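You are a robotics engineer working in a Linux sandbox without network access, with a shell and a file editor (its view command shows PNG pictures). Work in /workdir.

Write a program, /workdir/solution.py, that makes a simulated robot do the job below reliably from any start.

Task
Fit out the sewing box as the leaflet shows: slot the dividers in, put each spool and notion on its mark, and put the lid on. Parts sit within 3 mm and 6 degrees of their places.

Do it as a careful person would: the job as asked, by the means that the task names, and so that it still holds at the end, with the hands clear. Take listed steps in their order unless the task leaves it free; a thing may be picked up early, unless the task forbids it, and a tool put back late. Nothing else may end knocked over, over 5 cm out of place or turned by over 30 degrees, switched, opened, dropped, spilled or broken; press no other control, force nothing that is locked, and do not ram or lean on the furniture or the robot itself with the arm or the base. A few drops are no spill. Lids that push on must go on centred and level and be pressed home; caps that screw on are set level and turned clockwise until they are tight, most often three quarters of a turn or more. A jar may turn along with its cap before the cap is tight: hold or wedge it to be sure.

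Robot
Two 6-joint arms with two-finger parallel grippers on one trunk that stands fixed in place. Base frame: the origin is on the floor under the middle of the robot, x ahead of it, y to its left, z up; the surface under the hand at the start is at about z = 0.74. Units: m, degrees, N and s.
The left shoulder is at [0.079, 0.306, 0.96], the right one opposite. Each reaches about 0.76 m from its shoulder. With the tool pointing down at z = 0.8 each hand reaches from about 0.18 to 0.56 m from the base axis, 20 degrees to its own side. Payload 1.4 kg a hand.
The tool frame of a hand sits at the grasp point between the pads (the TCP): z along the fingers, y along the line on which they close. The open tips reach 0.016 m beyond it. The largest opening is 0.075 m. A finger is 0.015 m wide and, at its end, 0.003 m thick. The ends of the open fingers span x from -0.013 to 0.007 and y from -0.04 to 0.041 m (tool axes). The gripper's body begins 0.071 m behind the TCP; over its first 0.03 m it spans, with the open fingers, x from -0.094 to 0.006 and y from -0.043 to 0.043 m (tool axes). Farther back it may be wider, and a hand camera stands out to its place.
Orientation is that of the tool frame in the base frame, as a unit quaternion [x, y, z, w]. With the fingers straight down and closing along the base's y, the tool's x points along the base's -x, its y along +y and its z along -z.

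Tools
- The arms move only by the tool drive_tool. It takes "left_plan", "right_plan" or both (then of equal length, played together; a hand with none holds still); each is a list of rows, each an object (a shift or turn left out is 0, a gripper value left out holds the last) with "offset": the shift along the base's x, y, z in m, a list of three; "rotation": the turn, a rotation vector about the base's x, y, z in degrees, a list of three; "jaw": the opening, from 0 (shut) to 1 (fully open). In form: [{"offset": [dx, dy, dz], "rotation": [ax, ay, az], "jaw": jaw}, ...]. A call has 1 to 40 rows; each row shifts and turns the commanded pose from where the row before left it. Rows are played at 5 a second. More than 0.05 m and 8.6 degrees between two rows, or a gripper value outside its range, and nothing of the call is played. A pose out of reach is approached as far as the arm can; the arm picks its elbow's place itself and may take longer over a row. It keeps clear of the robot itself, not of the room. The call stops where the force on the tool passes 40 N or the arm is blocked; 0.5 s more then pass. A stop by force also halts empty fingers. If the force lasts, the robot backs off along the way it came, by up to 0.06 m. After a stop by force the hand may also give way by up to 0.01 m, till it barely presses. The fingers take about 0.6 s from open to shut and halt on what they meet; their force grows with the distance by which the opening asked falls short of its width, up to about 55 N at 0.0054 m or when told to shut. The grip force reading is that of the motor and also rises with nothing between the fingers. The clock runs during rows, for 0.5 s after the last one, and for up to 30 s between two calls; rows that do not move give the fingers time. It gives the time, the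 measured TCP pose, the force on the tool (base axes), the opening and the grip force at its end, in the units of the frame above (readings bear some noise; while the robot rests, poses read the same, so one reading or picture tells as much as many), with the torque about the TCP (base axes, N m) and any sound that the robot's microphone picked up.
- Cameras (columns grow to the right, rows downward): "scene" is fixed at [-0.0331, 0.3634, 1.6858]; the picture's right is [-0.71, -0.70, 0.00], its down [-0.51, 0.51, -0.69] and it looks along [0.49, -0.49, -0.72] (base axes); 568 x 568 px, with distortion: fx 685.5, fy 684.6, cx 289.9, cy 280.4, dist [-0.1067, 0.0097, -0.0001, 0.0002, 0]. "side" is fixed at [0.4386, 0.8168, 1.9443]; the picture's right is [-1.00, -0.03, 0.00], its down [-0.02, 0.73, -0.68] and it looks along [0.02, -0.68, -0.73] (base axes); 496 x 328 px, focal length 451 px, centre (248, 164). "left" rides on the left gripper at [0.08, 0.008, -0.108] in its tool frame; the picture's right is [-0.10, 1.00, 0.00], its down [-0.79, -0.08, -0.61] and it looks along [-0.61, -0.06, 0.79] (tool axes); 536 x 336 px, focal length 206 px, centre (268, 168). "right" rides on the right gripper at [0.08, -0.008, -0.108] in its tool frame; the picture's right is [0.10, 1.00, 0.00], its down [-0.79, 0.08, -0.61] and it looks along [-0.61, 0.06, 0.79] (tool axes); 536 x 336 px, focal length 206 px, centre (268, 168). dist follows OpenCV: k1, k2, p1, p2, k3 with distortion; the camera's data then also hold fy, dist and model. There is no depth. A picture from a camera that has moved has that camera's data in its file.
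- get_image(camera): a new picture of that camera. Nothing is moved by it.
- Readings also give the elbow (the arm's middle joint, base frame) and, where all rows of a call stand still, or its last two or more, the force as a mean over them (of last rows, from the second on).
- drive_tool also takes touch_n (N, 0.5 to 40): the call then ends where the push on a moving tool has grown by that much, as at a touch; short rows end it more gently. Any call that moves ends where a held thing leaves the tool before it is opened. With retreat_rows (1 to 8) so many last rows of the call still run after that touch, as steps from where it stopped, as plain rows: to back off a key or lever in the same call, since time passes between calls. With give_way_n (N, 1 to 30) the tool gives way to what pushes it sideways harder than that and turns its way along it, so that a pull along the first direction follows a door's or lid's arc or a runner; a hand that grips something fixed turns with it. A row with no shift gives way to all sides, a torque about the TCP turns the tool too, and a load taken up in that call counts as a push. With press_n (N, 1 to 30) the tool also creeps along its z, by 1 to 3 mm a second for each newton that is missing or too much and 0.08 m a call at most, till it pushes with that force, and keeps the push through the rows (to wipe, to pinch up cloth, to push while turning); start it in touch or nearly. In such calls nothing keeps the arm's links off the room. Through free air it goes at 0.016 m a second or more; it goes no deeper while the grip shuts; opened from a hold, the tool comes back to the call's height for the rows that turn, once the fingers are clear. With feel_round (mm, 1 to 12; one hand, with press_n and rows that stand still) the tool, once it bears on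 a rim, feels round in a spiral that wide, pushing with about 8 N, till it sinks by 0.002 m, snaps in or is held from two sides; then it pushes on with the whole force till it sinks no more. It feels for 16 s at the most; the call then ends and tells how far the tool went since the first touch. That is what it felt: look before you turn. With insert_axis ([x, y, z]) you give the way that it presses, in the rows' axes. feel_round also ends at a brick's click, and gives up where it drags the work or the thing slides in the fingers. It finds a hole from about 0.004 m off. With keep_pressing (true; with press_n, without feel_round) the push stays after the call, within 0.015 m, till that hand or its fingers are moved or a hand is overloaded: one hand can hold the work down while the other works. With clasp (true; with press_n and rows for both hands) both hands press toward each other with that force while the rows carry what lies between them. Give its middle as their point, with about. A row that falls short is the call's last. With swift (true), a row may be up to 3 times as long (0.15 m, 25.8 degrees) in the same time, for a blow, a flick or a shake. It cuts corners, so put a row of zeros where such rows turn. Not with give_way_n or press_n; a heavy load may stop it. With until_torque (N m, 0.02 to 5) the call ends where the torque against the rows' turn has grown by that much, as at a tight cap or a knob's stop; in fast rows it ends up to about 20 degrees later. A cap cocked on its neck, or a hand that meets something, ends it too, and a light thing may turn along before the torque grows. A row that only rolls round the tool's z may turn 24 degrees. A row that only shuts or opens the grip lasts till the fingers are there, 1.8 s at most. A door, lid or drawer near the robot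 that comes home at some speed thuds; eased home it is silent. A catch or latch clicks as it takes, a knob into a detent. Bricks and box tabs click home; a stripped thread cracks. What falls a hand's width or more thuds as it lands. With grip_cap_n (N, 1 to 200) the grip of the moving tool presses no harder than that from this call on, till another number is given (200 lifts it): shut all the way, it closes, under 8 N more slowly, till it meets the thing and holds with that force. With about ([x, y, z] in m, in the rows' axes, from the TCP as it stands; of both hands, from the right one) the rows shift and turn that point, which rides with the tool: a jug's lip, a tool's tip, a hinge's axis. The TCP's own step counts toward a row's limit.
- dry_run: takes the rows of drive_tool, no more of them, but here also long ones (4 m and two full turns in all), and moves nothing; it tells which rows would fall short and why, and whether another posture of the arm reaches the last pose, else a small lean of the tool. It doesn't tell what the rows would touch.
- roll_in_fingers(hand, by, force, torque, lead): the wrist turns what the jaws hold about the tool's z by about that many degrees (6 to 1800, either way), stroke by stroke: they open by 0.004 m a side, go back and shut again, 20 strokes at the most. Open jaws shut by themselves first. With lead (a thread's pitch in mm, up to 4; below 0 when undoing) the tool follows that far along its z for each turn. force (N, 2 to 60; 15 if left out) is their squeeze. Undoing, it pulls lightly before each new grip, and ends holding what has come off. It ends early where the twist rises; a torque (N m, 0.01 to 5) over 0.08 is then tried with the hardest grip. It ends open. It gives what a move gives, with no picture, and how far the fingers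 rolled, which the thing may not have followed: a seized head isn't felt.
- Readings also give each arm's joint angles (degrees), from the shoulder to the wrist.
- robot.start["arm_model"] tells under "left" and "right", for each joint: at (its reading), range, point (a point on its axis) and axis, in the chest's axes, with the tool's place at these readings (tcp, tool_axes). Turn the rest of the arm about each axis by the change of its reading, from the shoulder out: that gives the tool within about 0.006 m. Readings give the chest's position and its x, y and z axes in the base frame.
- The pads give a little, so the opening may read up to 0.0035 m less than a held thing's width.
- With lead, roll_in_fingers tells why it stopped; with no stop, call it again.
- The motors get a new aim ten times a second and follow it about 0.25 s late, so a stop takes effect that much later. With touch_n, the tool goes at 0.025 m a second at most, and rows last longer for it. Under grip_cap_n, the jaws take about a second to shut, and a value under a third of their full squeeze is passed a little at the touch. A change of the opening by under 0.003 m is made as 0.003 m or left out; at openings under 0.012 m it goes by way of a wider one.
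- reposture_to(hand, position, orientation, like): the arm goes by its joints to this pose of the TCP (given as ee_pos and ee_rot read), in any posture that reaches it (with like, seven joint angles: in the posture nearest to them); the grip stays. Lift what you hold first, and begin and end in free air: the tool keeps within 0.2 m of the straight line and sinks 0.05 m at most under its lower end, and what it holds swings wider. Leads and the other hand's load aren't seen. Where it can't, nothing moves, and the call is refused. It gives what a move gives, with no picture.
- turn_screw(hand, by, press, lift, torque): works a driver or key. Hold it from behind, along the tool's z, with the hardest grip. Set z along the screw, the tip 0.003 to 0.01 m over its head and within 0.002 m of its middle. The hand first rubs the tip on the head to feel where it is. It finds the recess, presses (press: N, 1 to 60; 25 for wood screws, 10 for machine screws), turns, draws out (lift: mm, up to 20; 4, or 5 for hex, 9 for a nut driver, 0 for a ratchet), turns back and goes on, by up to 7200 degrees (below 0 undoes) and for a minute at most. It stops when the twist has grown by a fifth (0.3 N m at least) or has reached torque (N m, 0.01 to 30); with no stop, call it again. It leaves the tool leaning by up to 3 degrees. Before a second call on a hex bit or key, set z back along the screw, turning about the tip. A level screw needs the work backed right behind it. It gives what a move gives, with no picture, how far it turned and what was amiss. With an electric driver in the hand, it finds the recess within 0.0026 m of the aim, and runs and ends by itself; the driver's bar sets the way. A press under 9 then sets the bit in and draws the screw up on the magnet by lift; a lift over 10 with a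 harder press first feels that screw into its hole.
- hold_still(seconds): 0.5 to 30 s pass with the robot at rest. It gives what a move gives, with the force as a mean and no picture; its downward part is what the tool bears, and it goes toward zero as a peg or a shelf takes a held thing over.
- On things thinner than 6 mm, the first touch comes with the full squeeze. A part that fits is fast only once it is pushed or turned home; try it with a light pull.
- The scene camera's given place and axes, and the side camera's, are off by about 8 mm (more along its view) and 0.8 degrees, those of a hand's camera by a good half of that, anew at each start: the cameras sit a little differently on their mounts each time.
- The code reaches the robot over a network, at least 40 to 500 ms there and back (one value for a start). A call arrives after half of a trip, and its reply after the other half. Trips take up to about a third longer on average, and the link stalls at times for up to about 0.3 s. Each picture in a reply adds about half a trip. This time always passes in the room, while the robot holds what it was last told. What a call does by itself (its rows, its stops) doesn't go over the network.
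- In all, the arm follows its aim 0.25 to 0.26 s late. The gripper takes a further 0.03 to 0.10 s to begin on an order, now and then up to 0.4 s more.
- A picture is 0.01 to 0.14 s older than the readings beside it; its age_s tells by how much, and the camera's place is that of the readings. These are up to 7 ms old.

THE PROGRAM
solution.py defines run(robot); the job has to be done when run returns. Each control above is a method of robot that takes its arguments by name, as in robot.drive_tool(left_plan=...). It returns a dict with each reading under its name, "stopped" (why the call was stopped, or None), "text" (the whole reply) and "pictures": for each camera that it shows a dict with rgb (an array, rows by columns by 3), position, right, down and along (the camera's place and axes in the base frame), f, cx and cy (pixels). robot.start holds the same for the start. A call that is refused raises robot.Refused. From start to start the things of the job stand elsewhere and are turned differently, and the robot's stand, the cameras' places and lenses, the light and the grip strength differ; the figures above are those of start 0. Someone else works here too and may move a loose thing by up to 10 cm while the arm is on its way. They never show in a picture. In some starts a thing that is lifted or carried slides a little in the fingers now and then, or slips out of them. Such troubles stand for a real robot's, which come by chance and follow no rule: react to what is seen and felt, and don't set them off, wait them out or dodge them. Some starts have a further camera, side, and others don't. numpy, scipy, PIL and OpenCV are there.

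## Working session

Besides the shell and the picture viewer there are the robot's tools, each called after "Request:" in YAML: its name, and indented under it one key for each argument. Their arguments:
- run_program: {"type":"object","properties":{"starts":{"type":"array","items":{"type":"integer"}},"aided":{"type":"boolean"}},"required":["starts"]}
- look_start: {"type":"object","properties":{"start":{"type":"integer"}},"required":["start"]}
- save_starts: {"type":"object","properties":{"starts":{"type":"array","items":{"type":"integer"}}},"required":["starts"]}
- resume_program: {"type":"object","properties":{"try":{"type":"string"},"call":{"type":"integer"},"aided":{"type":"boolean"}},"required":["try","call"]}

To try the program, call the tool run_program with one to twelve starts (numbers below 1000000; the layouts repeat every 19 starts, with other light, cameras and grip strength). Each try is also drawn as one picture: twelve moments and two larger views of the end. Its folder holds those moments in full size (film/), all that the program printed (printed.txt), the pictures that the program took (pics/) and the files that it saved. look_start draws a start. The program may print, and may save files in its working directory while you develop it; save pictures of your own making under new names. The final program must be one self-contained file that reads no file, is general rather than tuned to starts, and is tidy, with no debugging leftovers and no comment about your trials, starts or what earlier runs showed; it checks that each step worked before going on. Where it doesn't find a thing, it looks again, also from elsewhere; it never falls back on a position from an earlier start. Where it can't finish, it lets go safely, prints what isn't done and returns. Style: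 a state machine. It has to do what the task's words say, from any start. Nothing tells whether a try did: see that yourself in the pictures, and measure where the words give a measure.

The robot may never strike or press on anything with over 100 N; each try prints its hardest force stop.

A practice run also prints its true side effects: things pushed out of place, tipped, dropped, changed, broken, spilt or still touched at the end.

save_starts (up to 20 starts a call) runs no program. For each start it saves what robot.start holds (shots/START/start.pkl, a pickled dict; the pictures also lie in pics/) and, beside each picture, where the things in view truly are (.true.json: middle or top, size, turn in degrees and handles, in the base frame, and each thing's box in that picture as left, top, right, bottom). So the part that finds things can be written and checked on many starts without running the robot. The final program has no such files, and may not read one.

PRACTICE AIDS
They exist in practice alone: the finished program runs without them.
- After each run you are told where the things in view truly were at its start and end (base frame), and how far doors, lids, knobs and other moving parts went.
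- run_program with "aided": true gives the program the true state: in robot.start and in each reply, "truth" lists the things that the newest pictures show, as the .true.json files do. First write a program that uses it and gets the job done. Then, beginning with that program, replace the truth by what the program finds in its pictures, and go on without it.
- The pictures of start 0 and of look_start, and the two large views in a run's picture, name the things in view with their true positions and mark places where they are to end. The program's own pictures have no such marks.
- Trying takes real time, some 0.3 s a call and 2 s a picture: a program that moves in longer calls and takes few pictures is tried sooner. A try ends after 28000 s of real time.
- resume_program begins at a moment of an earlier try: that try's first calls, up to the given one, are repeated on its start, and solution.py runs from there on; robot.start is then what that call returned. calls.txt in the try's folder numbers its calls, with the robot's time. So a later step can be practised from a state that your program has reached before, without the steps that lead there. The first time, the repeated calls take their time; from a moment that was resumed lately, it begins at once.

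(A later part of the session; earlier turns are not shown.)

```bash
cd /workdir; ls; wc -l src/*.py solution.py; cat build.sh; cat dev.py
```

```text
ak.py
build.sh
bundle.py
dev.py
dims.py
ds.py
ex_lib.py
f_all.py
f_body.py
f_dims.py
f_ff.py
f_fing.py
f_fric.py
f_fric2.py
f_fric3.py
f_fric4.py
f_fric5.py
f_intr.py
f_intr2.py
f_k1.py
f_k2.py
f_k3.py
f_k4.py
f_kin.py
f_pal.py
f_pal2.py
f_small.py
geo.py
lib.py
mont.py
old
pics
rerun.py
rp.py
runs
shots
solution.py
src
start0
sub.py
t1.py
t_cal.py
t_find.py
t_floor.py
t_leaf.py
t_leaf2.py
t_leaf3.py
t_leaf4.py
t_plan.py
t_q.py
t_zoom.py
tools.py
v
vis0.py
x_box.py
x_dith.py
x_survey.py
   161 src/s0_geom.py
   126 src/s1_solid.py
    51 src/s1a_paint.py
    90 src/s2_shapes.py
   186 src/s3_model.py
   242 src/s4_vision.py
   135 src/s5_robot.py
   210 src/s6_scene.py
   356 src/s7_plan.py
   413 src/s8_job.py
  2018 solution.py
  3988 total
#!/bin/bash
# build.sh [extra python line]  -> lib.py and solution.py (with the dev wrapper)
cd /workdir
cat src/s0_geom.py src/s1a_paint.py src/s1_solid.py src/s[2-8]_*.py dev.py > lib.py
cp lib.py solution.py; [ -n "$1" ] && echo "$1" >> solution.py; true


# ---- development wrapper
import pickle as _pickle, traceback as _tb, time as _time
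class _Log:
    verbose=False; stop=None; rec=None; lines=[]
    def __call__(s,*a):
        s.lines.append(' '.join(map(str,a)))
        if s.rec is None or getattr(s.rec,'offline',False) is True: print(*a)
    def fine(s,*a):
        if s.verbose: print(*a)
    def state(s,job,st):
        s.job=job; r=getattr(job.rig,'reply',None) or {}
        s(f'[{len(s.rec.log)-1} t={r.get("t",0):.0f}]',st.name,job.move.thing.name if job.move and st.name not in('CHOOSE','SEARCH','FINISH') else '')
        if STOP and STOP(job,st): raise KeyboardInterrupt
LOG=_Log(); STOP=None; _DRAW={}
_look=Scene.look
def _drawlook(s,arms,focus=()):
    V=_look(s,arms,focus); n=len(LOG.rec.log)-len(V)
    for i,v in enumerate(V):
        P=[np.c_[v.project(carry(v.placed[k][1],e['local'])),np.where(e['weight']==0,0,np.where(abs(e['miss'])<.8,1,2))] for k,e in v.matched.items() if k in v.placed]
        _DRAW[n+i]=np.vstack(P).astype(np.float32) if P else None
    return V
Scene.look=_drawlook
class _Rec:
    offline=False
    def __init__(s,robot):
        s.r=robot; s.Refused=robot.Refused; s.start=robot.start; s.log=[('start',{},s.pack(robot.start))]
    def pack(s,r):
        r=dict(r); r['pictures']={k:dict(p,rgb=cv2.imencode('.png',p['rgb'])[1]) for k,p in (r.get('pictures') or {}).items()}; return r
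    def __getattr__(s,n):
        def call(**k):
            r=getattr(s.r,n)(**k); s.log.append((n,k,s.pack(r)))
            if r.get('stopped') or 'out of reach' in r['text']: LOG('   !!',r.get('stopped'),[l[:150] for l in r['text'].split('\n') if not l.startswith(('left_','right_','chest','t:','left joints','right joints'))])
            else:
                x=[l[:150] for l in r['text'].split('\n') if not l.startswith(('left_','right_','chest','t:','left joints','right joints','taken'))]
                if x: LOG('   !!',x)
            return r
        return call
_run=run
def run(robot):
    np.set_printoptions(precision=1,suppress=True,linewidth=170)
    if getattr(robot,'offline',False) is True: LOG.rec=robot; return _run(robot)
    LOG.rec=rec=_Rec(robot)
    try: _run(rec)
    except KeyboardInterrupt: pass
    except Exception: LOG(_tb.format_exc()); print(_tb.format_exc()[-400:])
    finally: _pickle.dump(_DRAW,open('draw.pkl','wb')); _pickle.dump(rec.log,open('rec.pkl','wb')); open('log.txt','w').write('\n'.join(LOG.lines)+'\n')
```

```bash
cd /workdir; cat src/s8_job.py
```

```text
# --------------------------------------------------------------------- job

# Pairs of poses (x, y, z, heading, tilt), left and right, that overlook the workplace.
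SURVEY = [((300, 60, 950, 0, 8), (300, -380, 950, 0, 8)),
          ((450, 80, 930, 0, 25), (380, -330, 900, 50, 15)),
          ((380, 150, 900, 50, 15), (460, -450, 930, -15, 25)),
          ((440, 290, 930, 0, 25), (460, -150, 930, 0, 25)),
          ((360, 300, 900, -55, 15), (380, -200, 900, -55, 15)),
          ((300, 320, 950, 0, 8), (300, -130, 950, 0, 8))]
SECOND_LOOK = [((270, 230, 930, 0, -12), (270, -470, 930, -20, -12)),
               ((290, 0, 930, -35, -10), (400, -500, 920, -45, 15)),
               ((400, 300, 920, 40, 10), (270, -230, 930, 0, -12)),
               ((480, 150, 910, -45, 25), (480, -330, 910, 0, 25))]
MOST_MOVES = 9
MOST_TRIES = 6
PRESS_FORCE = 25


class State(enum.Enum):
    (SURVEY, CHOOSE, SEARCH, APPROACH, GRASP, CARRY, SET_DOWN, LINE_UP, INSERT, LOWER, RELEASE,
     CHECK, DROPPED, REVIEW, PRESS, FINISH, DONE) = range(17)


class Job:
    """The state machine: each state is a method that returns the next state."""

    def __init__(self, robot):
        belief = Belief()
        self.rig = Rig(robot, belief)
        self.scene = Scene(self.rig, belief)
        self.planner = Planner(self.scene)
        self.todo = list(self.planner.seats)
        self.given_up = []
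        self.attempts, self.searches = Counter(), Counter()
        self.move = self.goal = self.origin = self.held_width = None
        self.wanted, self.watchers = [], []
        self.tries = 0
        self.reviewed = False

    def run(self):
        state = State.SURVEY
        while state is not State.DONE:
            LOG.state(self, state)  # DEV
            state = getattr(self, state.name.lower())()

    # -- helpers

    def overlook(self, poses, widths):
        """Take both hands to a pair of poses and take their pictures."""
        goals = {arm: tool_pose(pose[:3], pose[3] * DEG, pose[4] * DEG)
                 for arm, pose in zip(self.rig.arms, poses)}
        self.rig.travel(goals, dict.fromkeys(goals, widths))
        return [self.rig.picture(arm) for arm in self.rig.arms]

    def has_load(self):
        return self.move.arm.width > self.held_width - min(3.0, self.held_width / 2)

    def goal_pose(self):
        return self.scene.box.pose() @ self.goal if self.move.final else self.goal

    def load_at(self, height, step=np.eye(4)):
        """The tool's pose with the held thing at a height above its goal, and a step aside."""
        return raised(self.goal_pose() @ step, height) @ inverse(self.move.thing.local)

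    def steer_load(self, height, speed=12.0):
        return self.rig.steer(self.move.arm, self.load_at(height), speed)

    def offsets(self, thing, goal):
        """How far the corners or the middle of a thing's foot are from their places at a goal."""
        if thing in self.scene.small:
            foot = carry(inverse(goal), np.r_[carry(goal, thing.solid.middle)[:2],
                                              carry(goal, thing.solid.points)[:, 2].min()])[None]
        else:
            foot = np.array([(-1, -1, 0), (-1, 1, 0), (1, -1, 0), (1, 1, 0)]) * thing.solid.high
        return (carry(thing.pose(), foot) - carry(goal, foot)) @ about(2, yaw_of(goal))

    def load_offsets(self):
        return self.offsets(self.move.thing, self.goal_pose())

    def is_centred(self, tolerance):
        return (abs(self.load_offsets()[:, :2]) < tolerance).all()

    def centre_load(self, height, tolerance):
        """Steer the held thing over its goal until the joint readings agree."""
        for _ in range(4):
            if not self.steer_load(height) or self.is_centred(tolerance):
                break
        LOG('   centred', self.load_offsets()[[0, -1]].ravel())  # DEV

    def watch(self, touched=False):
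        """Look at the held thing and the box; gives the next state if either is lost or has moved."""
        thing, arm = self.move[:2]
        box, before = self.scene.box, self.scene.box.pose()
        if not self.has_load():
            return State.DROPPED
        thing.loosen((0.5, 0.1, 0.7) if touched else (0.3, 0.1, 0.5), (0.2, 2 if touched else 0.7, 0.2))
        if not self.move.final:
            self.scene.look(self.watchers, [thing])
            return None
        if touched:
            box.loosen((1, 1, 0), (0, 0, 0.5))
        self.scene.look(self.watchers, (thing, box))
        if box.local is not None and np.linalg.norm(box.pose()[:3, 3] - before[:3, 3]) < 15:
            LOG('   seen', self.load_offsets()[[0, -1]].ravel(), arm.force)  # DEV
            return None
        self.rig.steer(arm, raised(arm.pose(), 70), 25)
        if box.local is None:
            self.scene.relocate(box, [self.rig.picture(watcher) for watcher in self.watchers])
        return State.CARRY

    def back_off(self, tool):
        """Give up a grasp and remember that it failed."""
        arm = self.move.arm
        self.planner.failures.append((arm, tool))
        self.rig.steer(arm, lifted(arm.pose()), 25)
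        return State.CHOOSE

    def try_again(self):
        """Lift the held thing off its seat; after many tries it is put aside instead."""
        thing, arm = self.move[:2]
        self.tries += 1
        self.rig.relax(arm)
        self.steer_load(self.planner.seats[thing].mouth + 6)
        self.scene.box.loosen((1, 1, 0), (0, 0, 0.5))
        if self.tries < MOST_TRIES:
            return State.LINE_UP
        self.planner.failures.append((arm, self.load_at(0)))
        self.move = self.move._replace(goals=[])
        return State.CARRY

    def is_seated(self, thing, slack=0.0):
        """Whether a thing is seen to be at its place in the box."""
        if thing not in self.scene.known() or self.scene.box.local is None:
            return False
        pose = inverse(self.scene.box.pose() @ self.planner.seats[thing].pose) @ thing.pose()
        shift = carry(pose, thing.solid.middle) - thing.solid.middle
        lean = lean_of(pose)
        if self.planner.reversible(thing):
            lean = min(lean, np.pi - lean)
        LOG('   misfit', thing.name, shift, '%.1f deg' % (lean / DEG), '%.1f' % (wrap(2 * yaw_of(pose)) / 2 / DEG))  # DEV
        if thing in self.scene.small:
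            return np.linalg.norm(shift) < 1.8 + slack and lean < (4 + 2 * slack) * DEG
        highest = shift[2] + abs(pose[2, :2]) @ thing.solid.high[:2]
        return (np.linalg.norm(shift) < 2.2 + slack / 2 and highest < 1.8 + slack and lean < 5 * DEG
                and abs(pose[0, 1]) < 3 * DEG)

    # -- states

    def survey(self):
        """Calibrate the arms on the board and find all things."""
        views = []
        for number, poses in enumerate(SURVEY):
            views += self.overlook(poses, 0 if number % 2 else FULL_OPEN)
        if self.scene.find_board(views) < 0.35:
            print('The project board was not found.')
            return State.FINISH
        self.scene.find_all(views)
        return State.CHOOSE

    def choose(self):
        """Decide on the next move."""
        scene, planner = self.scene, self.planner
        missing = [thing for thing in (scene.box, *self.todo) if thing.local is None]
        self.wanted = [thing for thing in missing if self.searches[thing] < 3]
        if self.wanted:
            return State.SEARCH
        if scene.box in missing or scene.box in self.given_up:
            return State.FINISH
        self.given_up += missing
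        self.todo = [thing for thing in self.todo if thing not in self.given_up]
        if not self.todo or self.todo == [scene.lid] and self.given_up:
            return State.FINISH
        thing = self.todo[0] if planner.box_is_handy() else scene.box
        if thing is scene.lid and not self.reviewed:
            return State.REVIEW
        self.attempts[thing] += 1
        allowed = MOST_MOVES * (3 if thing is scene.box else 1)
        self.move = planner.move_for(thing) if self.attempts[thing] <= allowed else None
        if self.move is None:
            self.given_up.append(thing)
            return State.CHOOSE
        return State.APPROACH

    def search(self):
        """Look over the whole workplace for the things that are lost."""
        scene, views = self.scene, []
        self.searches.update(self.wanted)
        for arm in self.rig.arms:
            self.rig.go_home(arm)
        for tour in (SURVEY, SECOND_LOOK):
            for poses in tour:
                views += self.overlook(poses, FULL_OPEN)
            fit(scene.belief, views, scene.known(), scene.known() + scene.fingers, (6, 4, 2))
            for thing in self.wanted:
                if thing.local is None:
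                    scene.relocate(thing, views)
            if all(thing.local is not None for thing in self.wanted):
                break
        return State.CHOOSE

    def approach(self):
        """Bring the open hand round the thing, looking on the way down."""
        thing, arm, grip, opening = self.move[:4]
        planned = thing.pose()
        self.rig.go_home(self.rig.other(arm))
        if not self.rig.travel({arm: raised(planned @ grip.pose, 55)}, {arm: opening}):
            return self.back_off(planned @ grip.pose)
        for height in (22, 0, None):
            thing.loosen((1, 1, 0), (0, 0, 1))
            self.scene.look([arm], [thing])
            if thing not in self.scene.known() or abs(thing.pose() - planned)[:3, :3].max() > 0.25 \
                    or np.linalg.norm(thing.pose()[:3, 3] - planned[:3, 3]) > 12:
                self.rig.steer(arm, lifted(arm.pose()), 25)
                return State.CHOOSE
            if height is not None and not self.rig.steer(arm, raised(thing.pose() @ grip.pose, height)):
                return self.back_off(planned @ grip.pose)
        return State.GRASP

    def grasp(self):
        """Close the hand, lift the thing and see how it sits."""
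        thing, arm, grip, opening = self.move[:4]
        self.origin, self.tries = thing.pose(), 0
        tool = self.origin @ grip.pose
        for _ in range(3):
            if np.linalg.norm(tool[:3, 3] - arm.pose()[:3, 3]) > 1.3:
                self.rig.steer(arm, tool)
        LOG('   grasp miss', tool[:3, 3] - arm.pose()[:3, 3])  # DEV
        seat = self.planner.seats.get(thing)
        self.rig.jaws(arm, 0, seat.force if seat else 200)
        self.held_width = arm.width
        LOG('   width', arm.width, grip.width, self.rig.reply[arm.name + '_grip_force'])  # DEV
        if not max(grip.width - 6, 1.5) < arm.width < grip.width + 3:
            self.rig.jaws(arm, opening)
            thing.loosen((5, 5, 0.5), (2, 2, 10))
            return self.back_off(tool)
        local = inverse(arm.pose()) @ thing.pose()
        local[1, 3] -= (local @ grip.pose)[1, 3]
        thing.put(arm.pose() @ local, (1.5, 0.5, 1.5), (1.5, 2, 2), arm)
        arm.held, self.watchers = thing, [arm]
        self.rig.steer(arm, raised(arm.pose(), 30), 8)
        if self.has_load():
            self.rig.steer(arm, lifted(arm.pose(), carry(local, thing.solid.points)), 20)
        if not self.has_load():
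            return State.DROPPED
        self.scene.look([arm], [thing])
        return State.CARRY

    def carry(self):
        """Take the thing to above its goal, or to a free spot if that cannot be reached."""
        thing, arm = self.move[:2]
        scene, planner, other = self.scene, self.planner, self.rig.other(arm)
        self.rig.go_home(other)
        self.watchers = [arm]
        self.goal = planner.goal_for(self.move) if scene.box.local is not None else None
        if self.goal is None:
            self.move = self.move._replace(goals=planner.spare_spots(thing), final=False)
            self.goal = planner.goal_for(self.move)
        if self.goal is None or self.tries > MOST_TRIES + 3:
            self.move, self.goal = self.move._replace(final=False), self.origin
        height = 25 + (planner.seats[thing].mouth if self.move.final else 20)
        arrived = self.rig.travel({arm: self.load_at(height)}, speed=25)
        if not self.has_load():
            return State.DROPPED
        if not arrived and self.goal is not self.origin:
            planner.failures.append((arm, self.load_at(0)))
            self.tries += 1
            return State.CARRY
        thing.loosen((1.5, 0.2, 1.5), (0.3, 2, 0.3))
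        if self.move.final and thing not in scene.small:
            pose = planner.viewpoint(other, self.goal_pose()[:3, 3] + 20 * UP, arm, self.load_at(0))
            if pose is not None and self.rig.travel({other: pose}, {other: FULL_OPEN}):
                self.watchers = [arm, other]
        return State.LINE_UP if self.move.final else State.SET_DOWN

    def set_down(self):
        """Lower the thing onto a free spot."""
        for height in (10, -2):
            if trouble := self.watch():
                return trouble
            self.steer_load(height, 8)
        if self.load_offsets()[:, 2].max() > 1:
            self.steer_load(-3)
        return State.RELEASE

    def line_up(self):
        """Bring the thing exactly over its seat."""
        seat = self.planner.seats[self.move.thing]
        for step in range(5):
            if trouble := self.watch():
                return trouble
            if self.is_centred(np.array(seat.tolerance) * (1.2 + step / 4)) \
                    and self.load_offsets()[:, 2].max() < seat.mouth + 9:
                break
            self.centre_load(seat.mouth + 5, seat.tolerance)
        return State.INSERT

    def insert(self):
        """Let the thing down into the mouth of its seat, circling a little to find the way."""
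        thing, arm = self.move[:2]
        seat = self.planner.seats[thing]
        if thing in self.scene.small:
            sway = np.array([0.7, 0.7, 0]) * min(self.tries, 3)
        else:
            sway = np.array([1.5 if thing is self.scene.lid else 0.6, 1.5, 1 / thing.solid.high[0]])
            sway *= 1 + min(self.tries, 3) / 3
        shares = np.linspace(0, 1, 36 if sway.any() else 6)[1:, None]
        swings = sway * np.sin(np.pi * shares) ** 0.5 * np.sin(2 * np.pi * shares * (3, 4, 2.5))
        self.rig.glide(arm, [self.load_at(seat.mouth + 2 - 12 * share, flat(x, y, 0, yaw))
                             for (share,), (x, y, yaw) in zip(shares, swings)])
        if trouble := self.watch(True):
            return trouble
        return State.LOWER if self.load_offsets()[:, 2].max() < seat.mouth - 3 else self.try_again()

    def lower(self):
        """Take the thing all the way down."""
        thing = self.move.thing
        for depth in (2, 3, 6, 12):
            if thing in self.scene.small and not (depth > 2 and self.is_centred(1.2)):
                self.centre_load(3, 0.6)
            self.steer_load(-depth, 6)
            if trouble := self.watch(True):
                return trouble
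            if self.load_offsets()[:, 2].mean() < 1.3 and self.is_centred(0.9 + depth / 4):
                return State.RELEASE
        return State.RELEASE if thing is self.scene.lid else self.try_again()

    def release(self):
        """Let go and draw the hand back."""
        thing, arm, grip = self.move[:3]
        self.rig.relax(arm)
        pose = thing.pose()
        self.rig.jaws(arm, grip.width + (6 if self.move.final else 14))
        arm.held = None
        if not self.move.final:
            self.scene.settle(thing, self.scene.rested(thing.solid, thing.centre(), self.goal[:3, :3]))
        elif thing is self.scene.lid:
            thing.put(pose, 1, 1, self.scene.box)
        else:
            middle = carry(pose, thing.solid.middle) - carry(self.goal_pose(), thing.solid.middle)
            thing.put(shifted(self.goal_pose(), middle * (1, 1, 0)), (1, 1, 0.5), (1.5, 1.5, 1), self.scene.box)
        self.rig.steer(arm, raised(arm.pose(), 20), 5)
        self.rig.steer(arm, raised(arm.pose(), 30))
        self.rig.jaws(arm, FULL_OPEN)
        return State.PRESS if self.move.final and thing is self.scene.lid else State.CHECK

    def press(self):
        """Press the lid home with the shut fingers on its knob."""
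        lid, arm = self.move[:2]
        self.scene.look(self.watchers, [lid])
        tool = None if lid.local is None else self.planner.pressing_pose(arm, lid)
        if tool is None or self.offsets(lid, self.goal_pose())[:, 2].max() > LIP - SHOULDER - 2:
            return State.CHECK
        self.rig.go_home(self.rig.other(arm))
        if self.rig.travel({arm: raised(tool, 15)}, {arm: 0}):
            for _ in range(2):
                self.rig.steer(arm, raised(tool, 3), 6)
            self.rig.play({arm: []}, rest=20, press_n=PRESS_FORCE)
            LOG('   pressed', arm.pose()[:3, 3] - tool[:3, 3], arm.force, self.rig.reply['text'][-200:])  # DEV
            arm.aim = arm.pose_read(self.rig.reply)
            self.rig.steer(arm, raised(tool, 40))
        self.rig.jaws(arm, FULL_OPEN)
        other = self.rig.other(arm)
        pose = self.planner.viewpoint(other, self.goal_pose()[:3, 3] + 20 * UP, arm, arm.pose())
        self.watchers = [arm] + [other] * (pose is not None and self.rig.travel({other: pose}))
        lid.loosen((0.5, 0.5, 2), (1, 1, 0.5))
        return State.CHECK

    def check(self):
        """See where the thing has come to rest."""
        thing, box = self.move.thing, self.scene.box
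        box.loosen((0.5, 0.5, 0), (0, 0, 0.3))
        self.scene.look(self.watchers, (thing, box) if self.move.final else (thing,))
        if self.move.final and self.is_seated(thing, 0.2 * min(self.attempts[thing] - 1, 3)):
            self.todo.remove(thing)
        return State.CHOOSE

    def review(self):
        """Look over everything in the box once more before the lid goes on."""
        scene, arm = self.scene, self.rig.right
        parts = [thing for thing in self.planner.seats if thing is not scene.lid]
        self.rig.go_home(self.rig.left)
        for thing in parts:
            thing.loosen((0.7, 0.7, 0.2), 0.5)
        for heading in (0, 70):
            if scene.box.local is not None and self.rig.travel(
                    {arm: tool_pose(scene.box.pose()[:3, 3] + 95 * UP, heading * DEG)}, {arm: FULL_OPEN}):
                scene.look([arm], [scene.box])
        self.todo = [thing for thing in parts if not self.is_seated(thing, 0.8)] + [scene.lid]
        self.reviewed = len(self.todo) == 1
        return State.CHOOSE

    def dropped(self):
        """The thing has left the hand: see where it went."""
        thing, arm = self.move[:2]
        print(f'The {thing.name} slipped out of the fingers.')
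        arm.held = thing.holder = thing.local = None
        self.rig.relax(arm)
        self.rig.jaws(arm, FULL_OPEN)
        self.rig.steer(arm, lifted(arm.pose()), 25)
        self.scene.relocate(thing, self.scene.look(self.watchers))
        return State.CHOOSE

    def finish(self):
        """Leave the hands empty and clear, and tell what is not done."""
        for arm in self.rig.arms:
            self.rig.go_home(arm)
        undone = [thing.name for thing in self.planner.seats if thing in self.todo + self.given_up]
        print('Not done: ' + ', '.join(undone) if undone else 'The sewing box is fitted out and closed.')
        return State.DONE


def run(robot):
    Job(robot).run()
```

```bash
cd /workdir; cat src/s5_robot.py src/s6_scene.py
```

```text
# ------------------------------------------------------------------ moving

ROW_SHIFT, ROW_TURN = 35.0, 8.0 * DEG
FULL_OPEN = 75.0
CLEAR_HEIGHT = TABLE + 75
# How far each joint trails its command once it slides.
FRICTION = np.array([0.16, 0.36, 0.14, 0.12, 0.26, 0.19]) * DEG


def eased(pose_at, speed=ROW_SHIFT):
    """Poses along a path over [0, 1], in the fewest rows that start and end gently."""
    for count in itertools.count(1):
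        poses = [pose_at((1 - np.cos(np.pi * k / count)) / 2) for k in range(count + 1)]
        if all(np.linalg.norm(b[:3, 3] - a[:3, 3]) < speed
               and np.trace(a[:3, :3].T @ b[:3, :3]) > 1 + 2 * np.cos(ROW_TURN)
               for a, b in zip(poses, poses[1:])):
            return poses[1:]


def lifted(tool, load=None):
    """The pose straight above, at which the hand and a load (points) clear everything."""
    points = HAND_CORNERS if load is None else np.vstack([HAND_CORNERS, load])
    x, _, z = carry(tool, points).T
    return raised(tool, max(0, (np.interp(x, (185, 215), (875, CLEAR_HEIGHT)) - z).max()))


def in_rows(start, path):
    """A path with every step that is too long for one row divided."""
    rows = []
    for a, b in zip([start] + path, path):
        count = int(max(np.linalg.norm(b[:3, 3] - a[:3, 3]) / 45,
                        np.linalg.norm(rotvec(a[:3, :3].T @ b[:3, :3])) / (8.4 * DEG))) + 1
        rows += [between(a, b, (k + 1) / count) for k in range(count)]
    return rows


class Rig:
    """The robot: its two arms, their cameras and the plain ways to move them."""

    def __init__(self, robot, belief):
        self.robot = robot
        self.arms = [Arm(name, belief, robot.start) for name in ('left', 'right')]
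        self.left, self.right = self.arms

    def other(self, arm):
        return self.left if arm is self.right else self.right

    def picture(self, arm):
        reply = self.robot.get_image(camera=arm.name)
        return View(reply['pictures'][arm.name], arm, self.arms)

    def play(self, paths, widths=None, rest=4, **options):
        """Drive arms through commanded poses and let them rest; false if stopped."""
        paths = {arm: in_rows(arm.aim, path) for arm, path in paths.items()}
        length = max(map(len, paths.values())) + rest
        for first in range(0, length, 40):
            plans = {}
            for arm, path in paths.items():
                rows = plans[arm.name + '_plan'] = []
                for k in range(first, min(first + 40, length)):
                    pose = path[k] if k < len(path) else arm.aim
                    rows.append({
                        'offset': ((pose[:3, 3] - arm.aim[:3, 3]) / 1000).tolist(),
                        'rotation': (rotvec(pose[:3, :3] @ arm.aim[:3, :3].T) / DEG).tolist()})
                    arm.aim = pose
                if widths and arm in widths:
                    rows[0]['jaw'] = float(np.clip(widths[arm] / FULL_OPEN, 0, 1))
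            self.reply = self.robot.drive_tool(**plans, **options)
            for arm in self.arms:
                arm.read(self.reply)
            if self.reply['stopped'] or 'out of reach' in self.reply['text']:
                for arm in paths:
                    arm.aim = arm.pose_read(self.reply)
                return False
        return True

    def travel(self, goals, widths=None, speed=ROW_SHIFT):
        """Take arms up, over everything and down to true poses."""
        paths = {arm: self.route(arm, pose, speed) for arm, pose in goals.items()}
        for arm in goals:
            arm.sag = arm.sag * (arm.held is not None)
        return None not in paths.values() and self.play(paths, widths)

    @staticmethod
    def route(arm, pose, speed):
        load = None if arm.held is None else carry(arm.held.local, arm.held.solid.points)
        here = arm.pose()
        ends = [arm.joints_for(p) for p in (lifted(here, load), lifted(pose, load), pose)]
        if any(joints is None for joints in ends[1:]):
            return None
        first, last, goal = ends
        first = arm.joints if first is None else first

        def over(share):
            joints = first + share * (last - first)
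            true = arm.pose(joints)
            return raised(chain(arm.shoulder, joints)[0], lifted(true, load)[2, 3] - true[2, 3])

        goal = chain(arm.shoulder, goal)[0]
        return (eased(lambda s: between(arm.aim, over(0), s), speed / 1.5) + eased(over, speed)
                + eased(lambda s: between(over(1), goal, s), speed / 1.5))

    def glide(self, arm, poses):
        """Follow true poses closely, leading each joint by its friction and its sag."""
        path, last, lead = [], arm.joints, 0
        for pose in poses:
            joints = arm.joints_for(pose)
            if joints is None:
                return False
            lead, last = np.clip(lead + 1.5 * (joints - last), -FRICTION, FRICTION), joints
            path.append(chain(arm.shoulder, joints + lead + arm.sag)[0])
        if not self.play({arm: path}, rest=3):
            return False
        arm.sag = arm.sag + 0.35 * np.clip(last - arm.joints, -DEG, DEG)
        return True

    def steer(self, arm, pose, speed=12.0):
        """Move straight to a true pose nearby."""
        start = arm.pose()
        return self.glide(arm, eased(lambda s: between(start, pose, s), speed))

    def relax(self, arm):
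        """Stop pressing: bring the command back to where the tool is."""
        start, end = arm.aim, chain(arm.shoulder, arm.joints)[0]
        arm.sag = np.zeros(6)
        return self.play({arm: eased(lambda s: between(start, end, s), 12)}, rest=1)

    def jaws(self, arm, width, force=200):
        return self.play({arm: []}, {arm: width}, rest=4 if width else 6, grip_cap_n=force)

    def go_home(self, arm):
        if np.linalg.norm(arm.pose()[:3, 3] - arm.home[:3, 3]) > 40:
            self.travel({arm: arm.home})


# ------------------------------------------------------------------- scene

WORKPLACE = np.array([[170.0, -700.0], [730.0, 410.0]])


def turns(count, tip=0.0, span=360):
    """Orientations tipped about y and then turned evenly about the vertical."""
    return [about(2, k * span / count * DEG) @ about(1, tip * DEG) for k in range(count)]


class Scene:
    """The things of the job, and the ways to find them and to keep track of them."""

    def __init__(self, rig, belief):
        self.rig, self.belief = rig, belief
        stands, topples = turns(1), turns(16, 90) + turns(1, 180)
        flats = [turn @ about(0, np.pi / 2) for turn in turns(36)]
        self.board = Thing('board', BOARD, belief)
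        self.box = Thing('box', BOX, belief, 'liner walnut', turns(36))
        self.lid = Thing('lid', LID, belief, 'patch walnut', turns(18, span=180))
        self.rack = Thing('rack', FULL_RACK, belief, 'beech', turns(36))
        self.dividers = [Thing(name, solid, belief, 'beech', flats + turns(18, span=180)) for name, solid in (
            ('long divider', LONG_DIVIDER), ('first short divider', SHORT_DIVIDER),
            ('second short divider', SHORT_DIVIDER))]
        self.spools = {colour: Thing(colour + ' spool', spool(colour), belief, colour,
                                     stands + turns(8, 90, 180)) for colour in PEG_X}
        self.needles = Thing('needle case', NEEDLE_CASE, belief, 'purple', stands + topples)
        self.thimble = Thing('thimble', THIMBLE, belief, 'brass', stands + topples)
        self.tin = Thing('pin tin', TIN, belief, 'green', stands + topples)
        self.tape = Thing('measuring tape', TAPE, belief, 'tape', stands + turns(8, 90, 180))
        self.cushion = Thing('pincushion', CUSHION, belief, 'red', stands + topples)
        self.small = [self.cushion, self.tin, self.tape, *self.spools.values(), self.needles,
                      self.thimble]
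        self.all = [self.board, self.box, self.lid, self.rack, *self.dividers, *self.small]
        self.fingers = [(arm, k) for arm in rig.arms for k in (0, 1)]

    def known(self):
        return [thing for thing in self.all if thing.local is not None
                and (not isinstance(thing.holder, Thing) or thing.holder.local is not None)]

    def ground(self, points, with_box=True):
        """Height of the table, of the board or of the box's floor under each point."""
        heights = np.full(len(points), TABLE)
        for thing, level in [(self.board, 8)] + [(self.box, FLOOR)] * with_box:
            if thing.local is not None and thing.holder is None:
                inside = (abs(carry(inverse(thing.local), points)[:, :2]) < thing.solid.high[:2]).all(1)
                heights[inside] = np.maximum(heights[inside], thing.local[2, 3] + level)
        return heights

    def rested(self, solid, place, turn):
        """The pose of a solid that is let down with its middle over a place."""
        pose = frame((*place[:2], TABLE), turn) @ frame(-solid.middle)
        points = carry(pose, solid.points)
        return shifted(pose, UP * (self.ground(points) - points[:, 2]).max())

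    def edge_near(self, place, reach):
        """The outward direction of the board's edge, if it is within reach of a place."""
        local = carry(inverse(self.board.local), np.r_[place[:2], TABLE])[:2]
        beyond = abs(local) - BOARD.high[:2]
        axis = beyond.argmax()
        if abs(beyond[axis]) < reach:
            return self.board.local[:3, axis] * np.sign(local[axis])
        return None

    def find_board(self, views):
        """Calibrate both arms on the board's edges; gives the share of them that was found."""
        green = []
        for view in views:
            pixels = view.grid(4)
            tones = tone(view.rgb[pixels[:, 1], pixels[:, 0]])
            pixels = pixels[(tones[:, 1] < -0.2) & (tones[:, 2] < -0.05) & (tones[:, 2] > tones[:, 1])]
            green.append(view.on_level(pixels[view.rays(pixels)[:, 2] < -0.6], TABLE + 8))
        green = np.vstack(green)
        if len(green) < 100:
            return 0.0
        middle = np.percentile(green[:, 0], 3) + BOARD.high[0], np.percentile(green[:, 1], [0.5, 99.5]).mean()
        self.board.put(flat(*middle, TABLE), (30, 40, 0.1), (0.02, 0.02, 2))
        return fit(self.belief, views, [self.board], [self.board, *self.fingers],
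                   (60, 45, 30, 20, 12, 7, 4, 2), (0.8, 0.2))[self.board][1]

    def hints(self, thing, views, count=4):
        """The places where the pictures show most of a thing's colour unexplained."""
        cells = np.mgrid[WORKPLACE[0, 0]:WORKPLACE[1, 0]:5, WORKPLACE[0, 1]:WORKPLACE[1, 1]:5]
        points = np.dstack([*cells, np.full_like(cells[0], TABLE + 22)])
        paints = np.array([PAINTS.index(paint) for paint in thing.paints.split()])[:, None, None]
        votes, voters = 0, 0.5
        for view in views:
            gain, seen = view.gain(points, (TONE_UP[paints] + TONE_SIDE[paints]) / 2, paints, 15)
            votes, voters = votes + np.maximum(gain.max(0) - 0.5, 0), voters + seen
        votes = cv2.GaussianBlur(votes / voters, (0, 0), thing.solid.radius / 15,
                                 borderType=cv2.BORDER_CONSTANT)
        places = []
        while len(places) < count and votes.max() > 0.04:
            places.append(points[np.unravel_index(votes.argmax(), votes.shape)])
            votes[np.linalg.norm(points - places[-1], axis=2) < thing.solid.radius + 15] = 0
        return places

    def sweep(self, solid, pose, views, span, steps):
        """Slide a pose over a grid; gives the best gain, its share per point, and the pose."""
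        shifts = np.mgrid[-steps:steps + 1, -steps:steps + 1, 0:1].reshape(3, -1).T * span / max(steps, 1)
        total, count = 0, 10
        for view in views:
            points, tones, paints = view.template(solid, pose, 9 if steps > 3 else 18)
            gain, seen = view.gain(points + shifts[:, None], tones, paints, 10)
            total, count = total + gain.sum(1), count + seen.sum(1)
        best = total.argmax()
        return total[best], total[best] / count[best], shifted(pose, shifts[best])

    def guesses(self, thing, place, views):
        """The likeliest resting poses of a thing near a place."""
        solid, rests = thing.solid, list(thing.rests)
        outward = self.edge_near(place, solid.radius + 5)
        if thing in self.small and outward is not None:
            rests += [rotation(np.cross(UP, outward) * lean * DEG) for lean in (13, 22)]
        span = 8 + 0.4 * solid.radius
        found = sorted((self.sweep(solid, self.rested(solid, place, turn), views, span, 6)
                        for turn in rests), key=lambda guess: -guess[0])
        poses = []
        for total, _, pose in found:
            if total > 0.6 * found[0][0] > 0 and len(poses) < 4 and all(
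                    np.linalg.norm(rotvec(pose[:3, :3].T @ other[:3, :3])) > 35 * DEG for other in poses):
                poses.append(pose)
        return [max((self.sweep(solid, self.rested(solid, carry(pose, solid.middle),
                                                   about(2, yaw * DEG) @ pose[:3, :3]), views, span / 5, 3)
                     for yaw in (-6, -3, 0, 3, 6)), key=lambda guess: guess[0])[2] for pose in poses]

    def settle(self, thing, pose):
        """Start a thing's estimate from a pose in which it should be at rest."""
        points = carry(pose, thing.solid.points)
        points = np.vstack([points + (x, y, 0) for x in (-4, 4) for y in (-4, 4)])
        level = np.ptp(self.ground(points, thing is not self.box)) < 2
        if thing in self.small:
            doubt = ((4, 4, 0.4), (1, 1, 10)) if level else ((4, 4, 2), (6, 6, 10))
        elif thing in self.dividers:
            doubt = (4, 4, 0.5), (1, 1, 5)
        else:
            doubt = ((4, 4, 0.2), (0.2, 0.2, 5)) if level else ((4, 4, 2), (2.5, 2.5, 5))
        thing.put(pose, *doubt)

    def locate(self, thing, views, places=None):
        """Search pictures for a thing, near some places or wherever its colour shows."""
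        thing.local = thing.holder = None
        others = self.known()
        for view in views:
            view.stage(others)
            view.balance()
        before, trials = self.belief.snapshot(), []
        for place in self.hints(thing, views) if places is None else places:
            near = [view for view in views if view.within(view.project(place[None]), 8)[0]]
            near = sorted(near, key=lambda view: np.linalg.norm(view.pose[:3, 3] - place))[:4]
            for pose in self.guesses(thing, place, near) if near else []:
                copies = [copy.copy(view) for view in near]
                self.settle(thing, pose)
                count, share = fit(self.belief, copies, others + [thing], [thing], (6, 4, 3, 2))[thing]
                total, gain, _ = self.sweep(thing.solid, thing.local, near, 0, 0)
                LOG.fine('   ', thing.name, place, thing.centre(), '%.0f' % (lean_of(thing.local) / DEG), np.array([count, share, total, gain]))  # DEV
                if count > 8 and gain > 0 and share + 0.3 * min(gain, 1) > 0.75:
                    trials.append((total * share ** 2 / len(near), thing.local))
                self.belief.restore(before)
        if trials:
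            self.settle(thing, max(trials, key=lambda trial: trial[0])[1])
        return bool(trials)

    def find_all(self, views):
        """Search pictures for all things that are not yet known."""
        for thing in (self.box, self.lid, self.rack, *self.small):
            if thing.local is None and self.locate(thing, views) and thing is self.rack:
                self.rack.solid = RACK
                for divider, y in zip(self.dividers, RACK_ROWS):
                    divider.put(self.rack.local @ frame((0, y, 4)), (3, 1, 0.5), (1.5, 0.5, 1), self.rack)
        return fit(self.belief, views, self.known(), self.known() + self.fingers, (5, 3, 2))

    def look(self, arms, focus=()):
        """Take pictures and update what they show; things in focus that have gone are sought."""
        views = [self.rig.picture(arm) for arm in arms]
        known, before = self.known(), self.belief.snapshot()
        quality = fit(self.belief, views, known, known + self.fingers, (8, 5, 3, 2))
        gone = [thing for thing in known[1:] if quality[thing][0] > 10
                and quality[thing][1] < (0.42 if thing in focus else 0.2)]
        LOG('     look', [(t.name, int(quality[t][0]), round(float(quality[t][1]), 2)) for t in known if t in gone or t in focus])  # DEV
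        if gone:
            self.belief.restore(before)
            for view in views:
                view.wobble = np.zeros(6)
            still = [thing for thing in known if thing not in gone]
            fit(self.belief, views, still, still + self.fingers, (8, 5, 3, 2))
            for thing in gone:
                if not self.follow(thing, views) and (thing in focus or thing.holder is None):
                    self.relocate(thing, views)
        return views

    def follow(self, thing, views):
        """Try whether a thing has only shifted a little."""
        before = self.belief.snapshot()
        for reaches in ((10, 7, 5, 3, 2), (20, 14, 10, 7, 5, 3, 2)):
            thing.loosen(6, 6)
            count, share = fit(self.belief, [copy.copy(view) for view in views], self.known(),
                               [thing], reaches)[thing]
            LOG('     follow', thing.name, int(count), round(share, 2))  # DEV
            if count > 10 and share > 0.55:
                return True
            self.belief.restore(before)
        return False

    def relocate(self, thing, views):
        """Seek a thing that is not where it was; one in a hand or the rack keeps its pose."""
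        if not isinstance(thing.holder, Arm) and thing is not self.rack and self.locate(thing, views):
            fit(self.belief, views, self.known(), [thing], (4, 3, 2))
```

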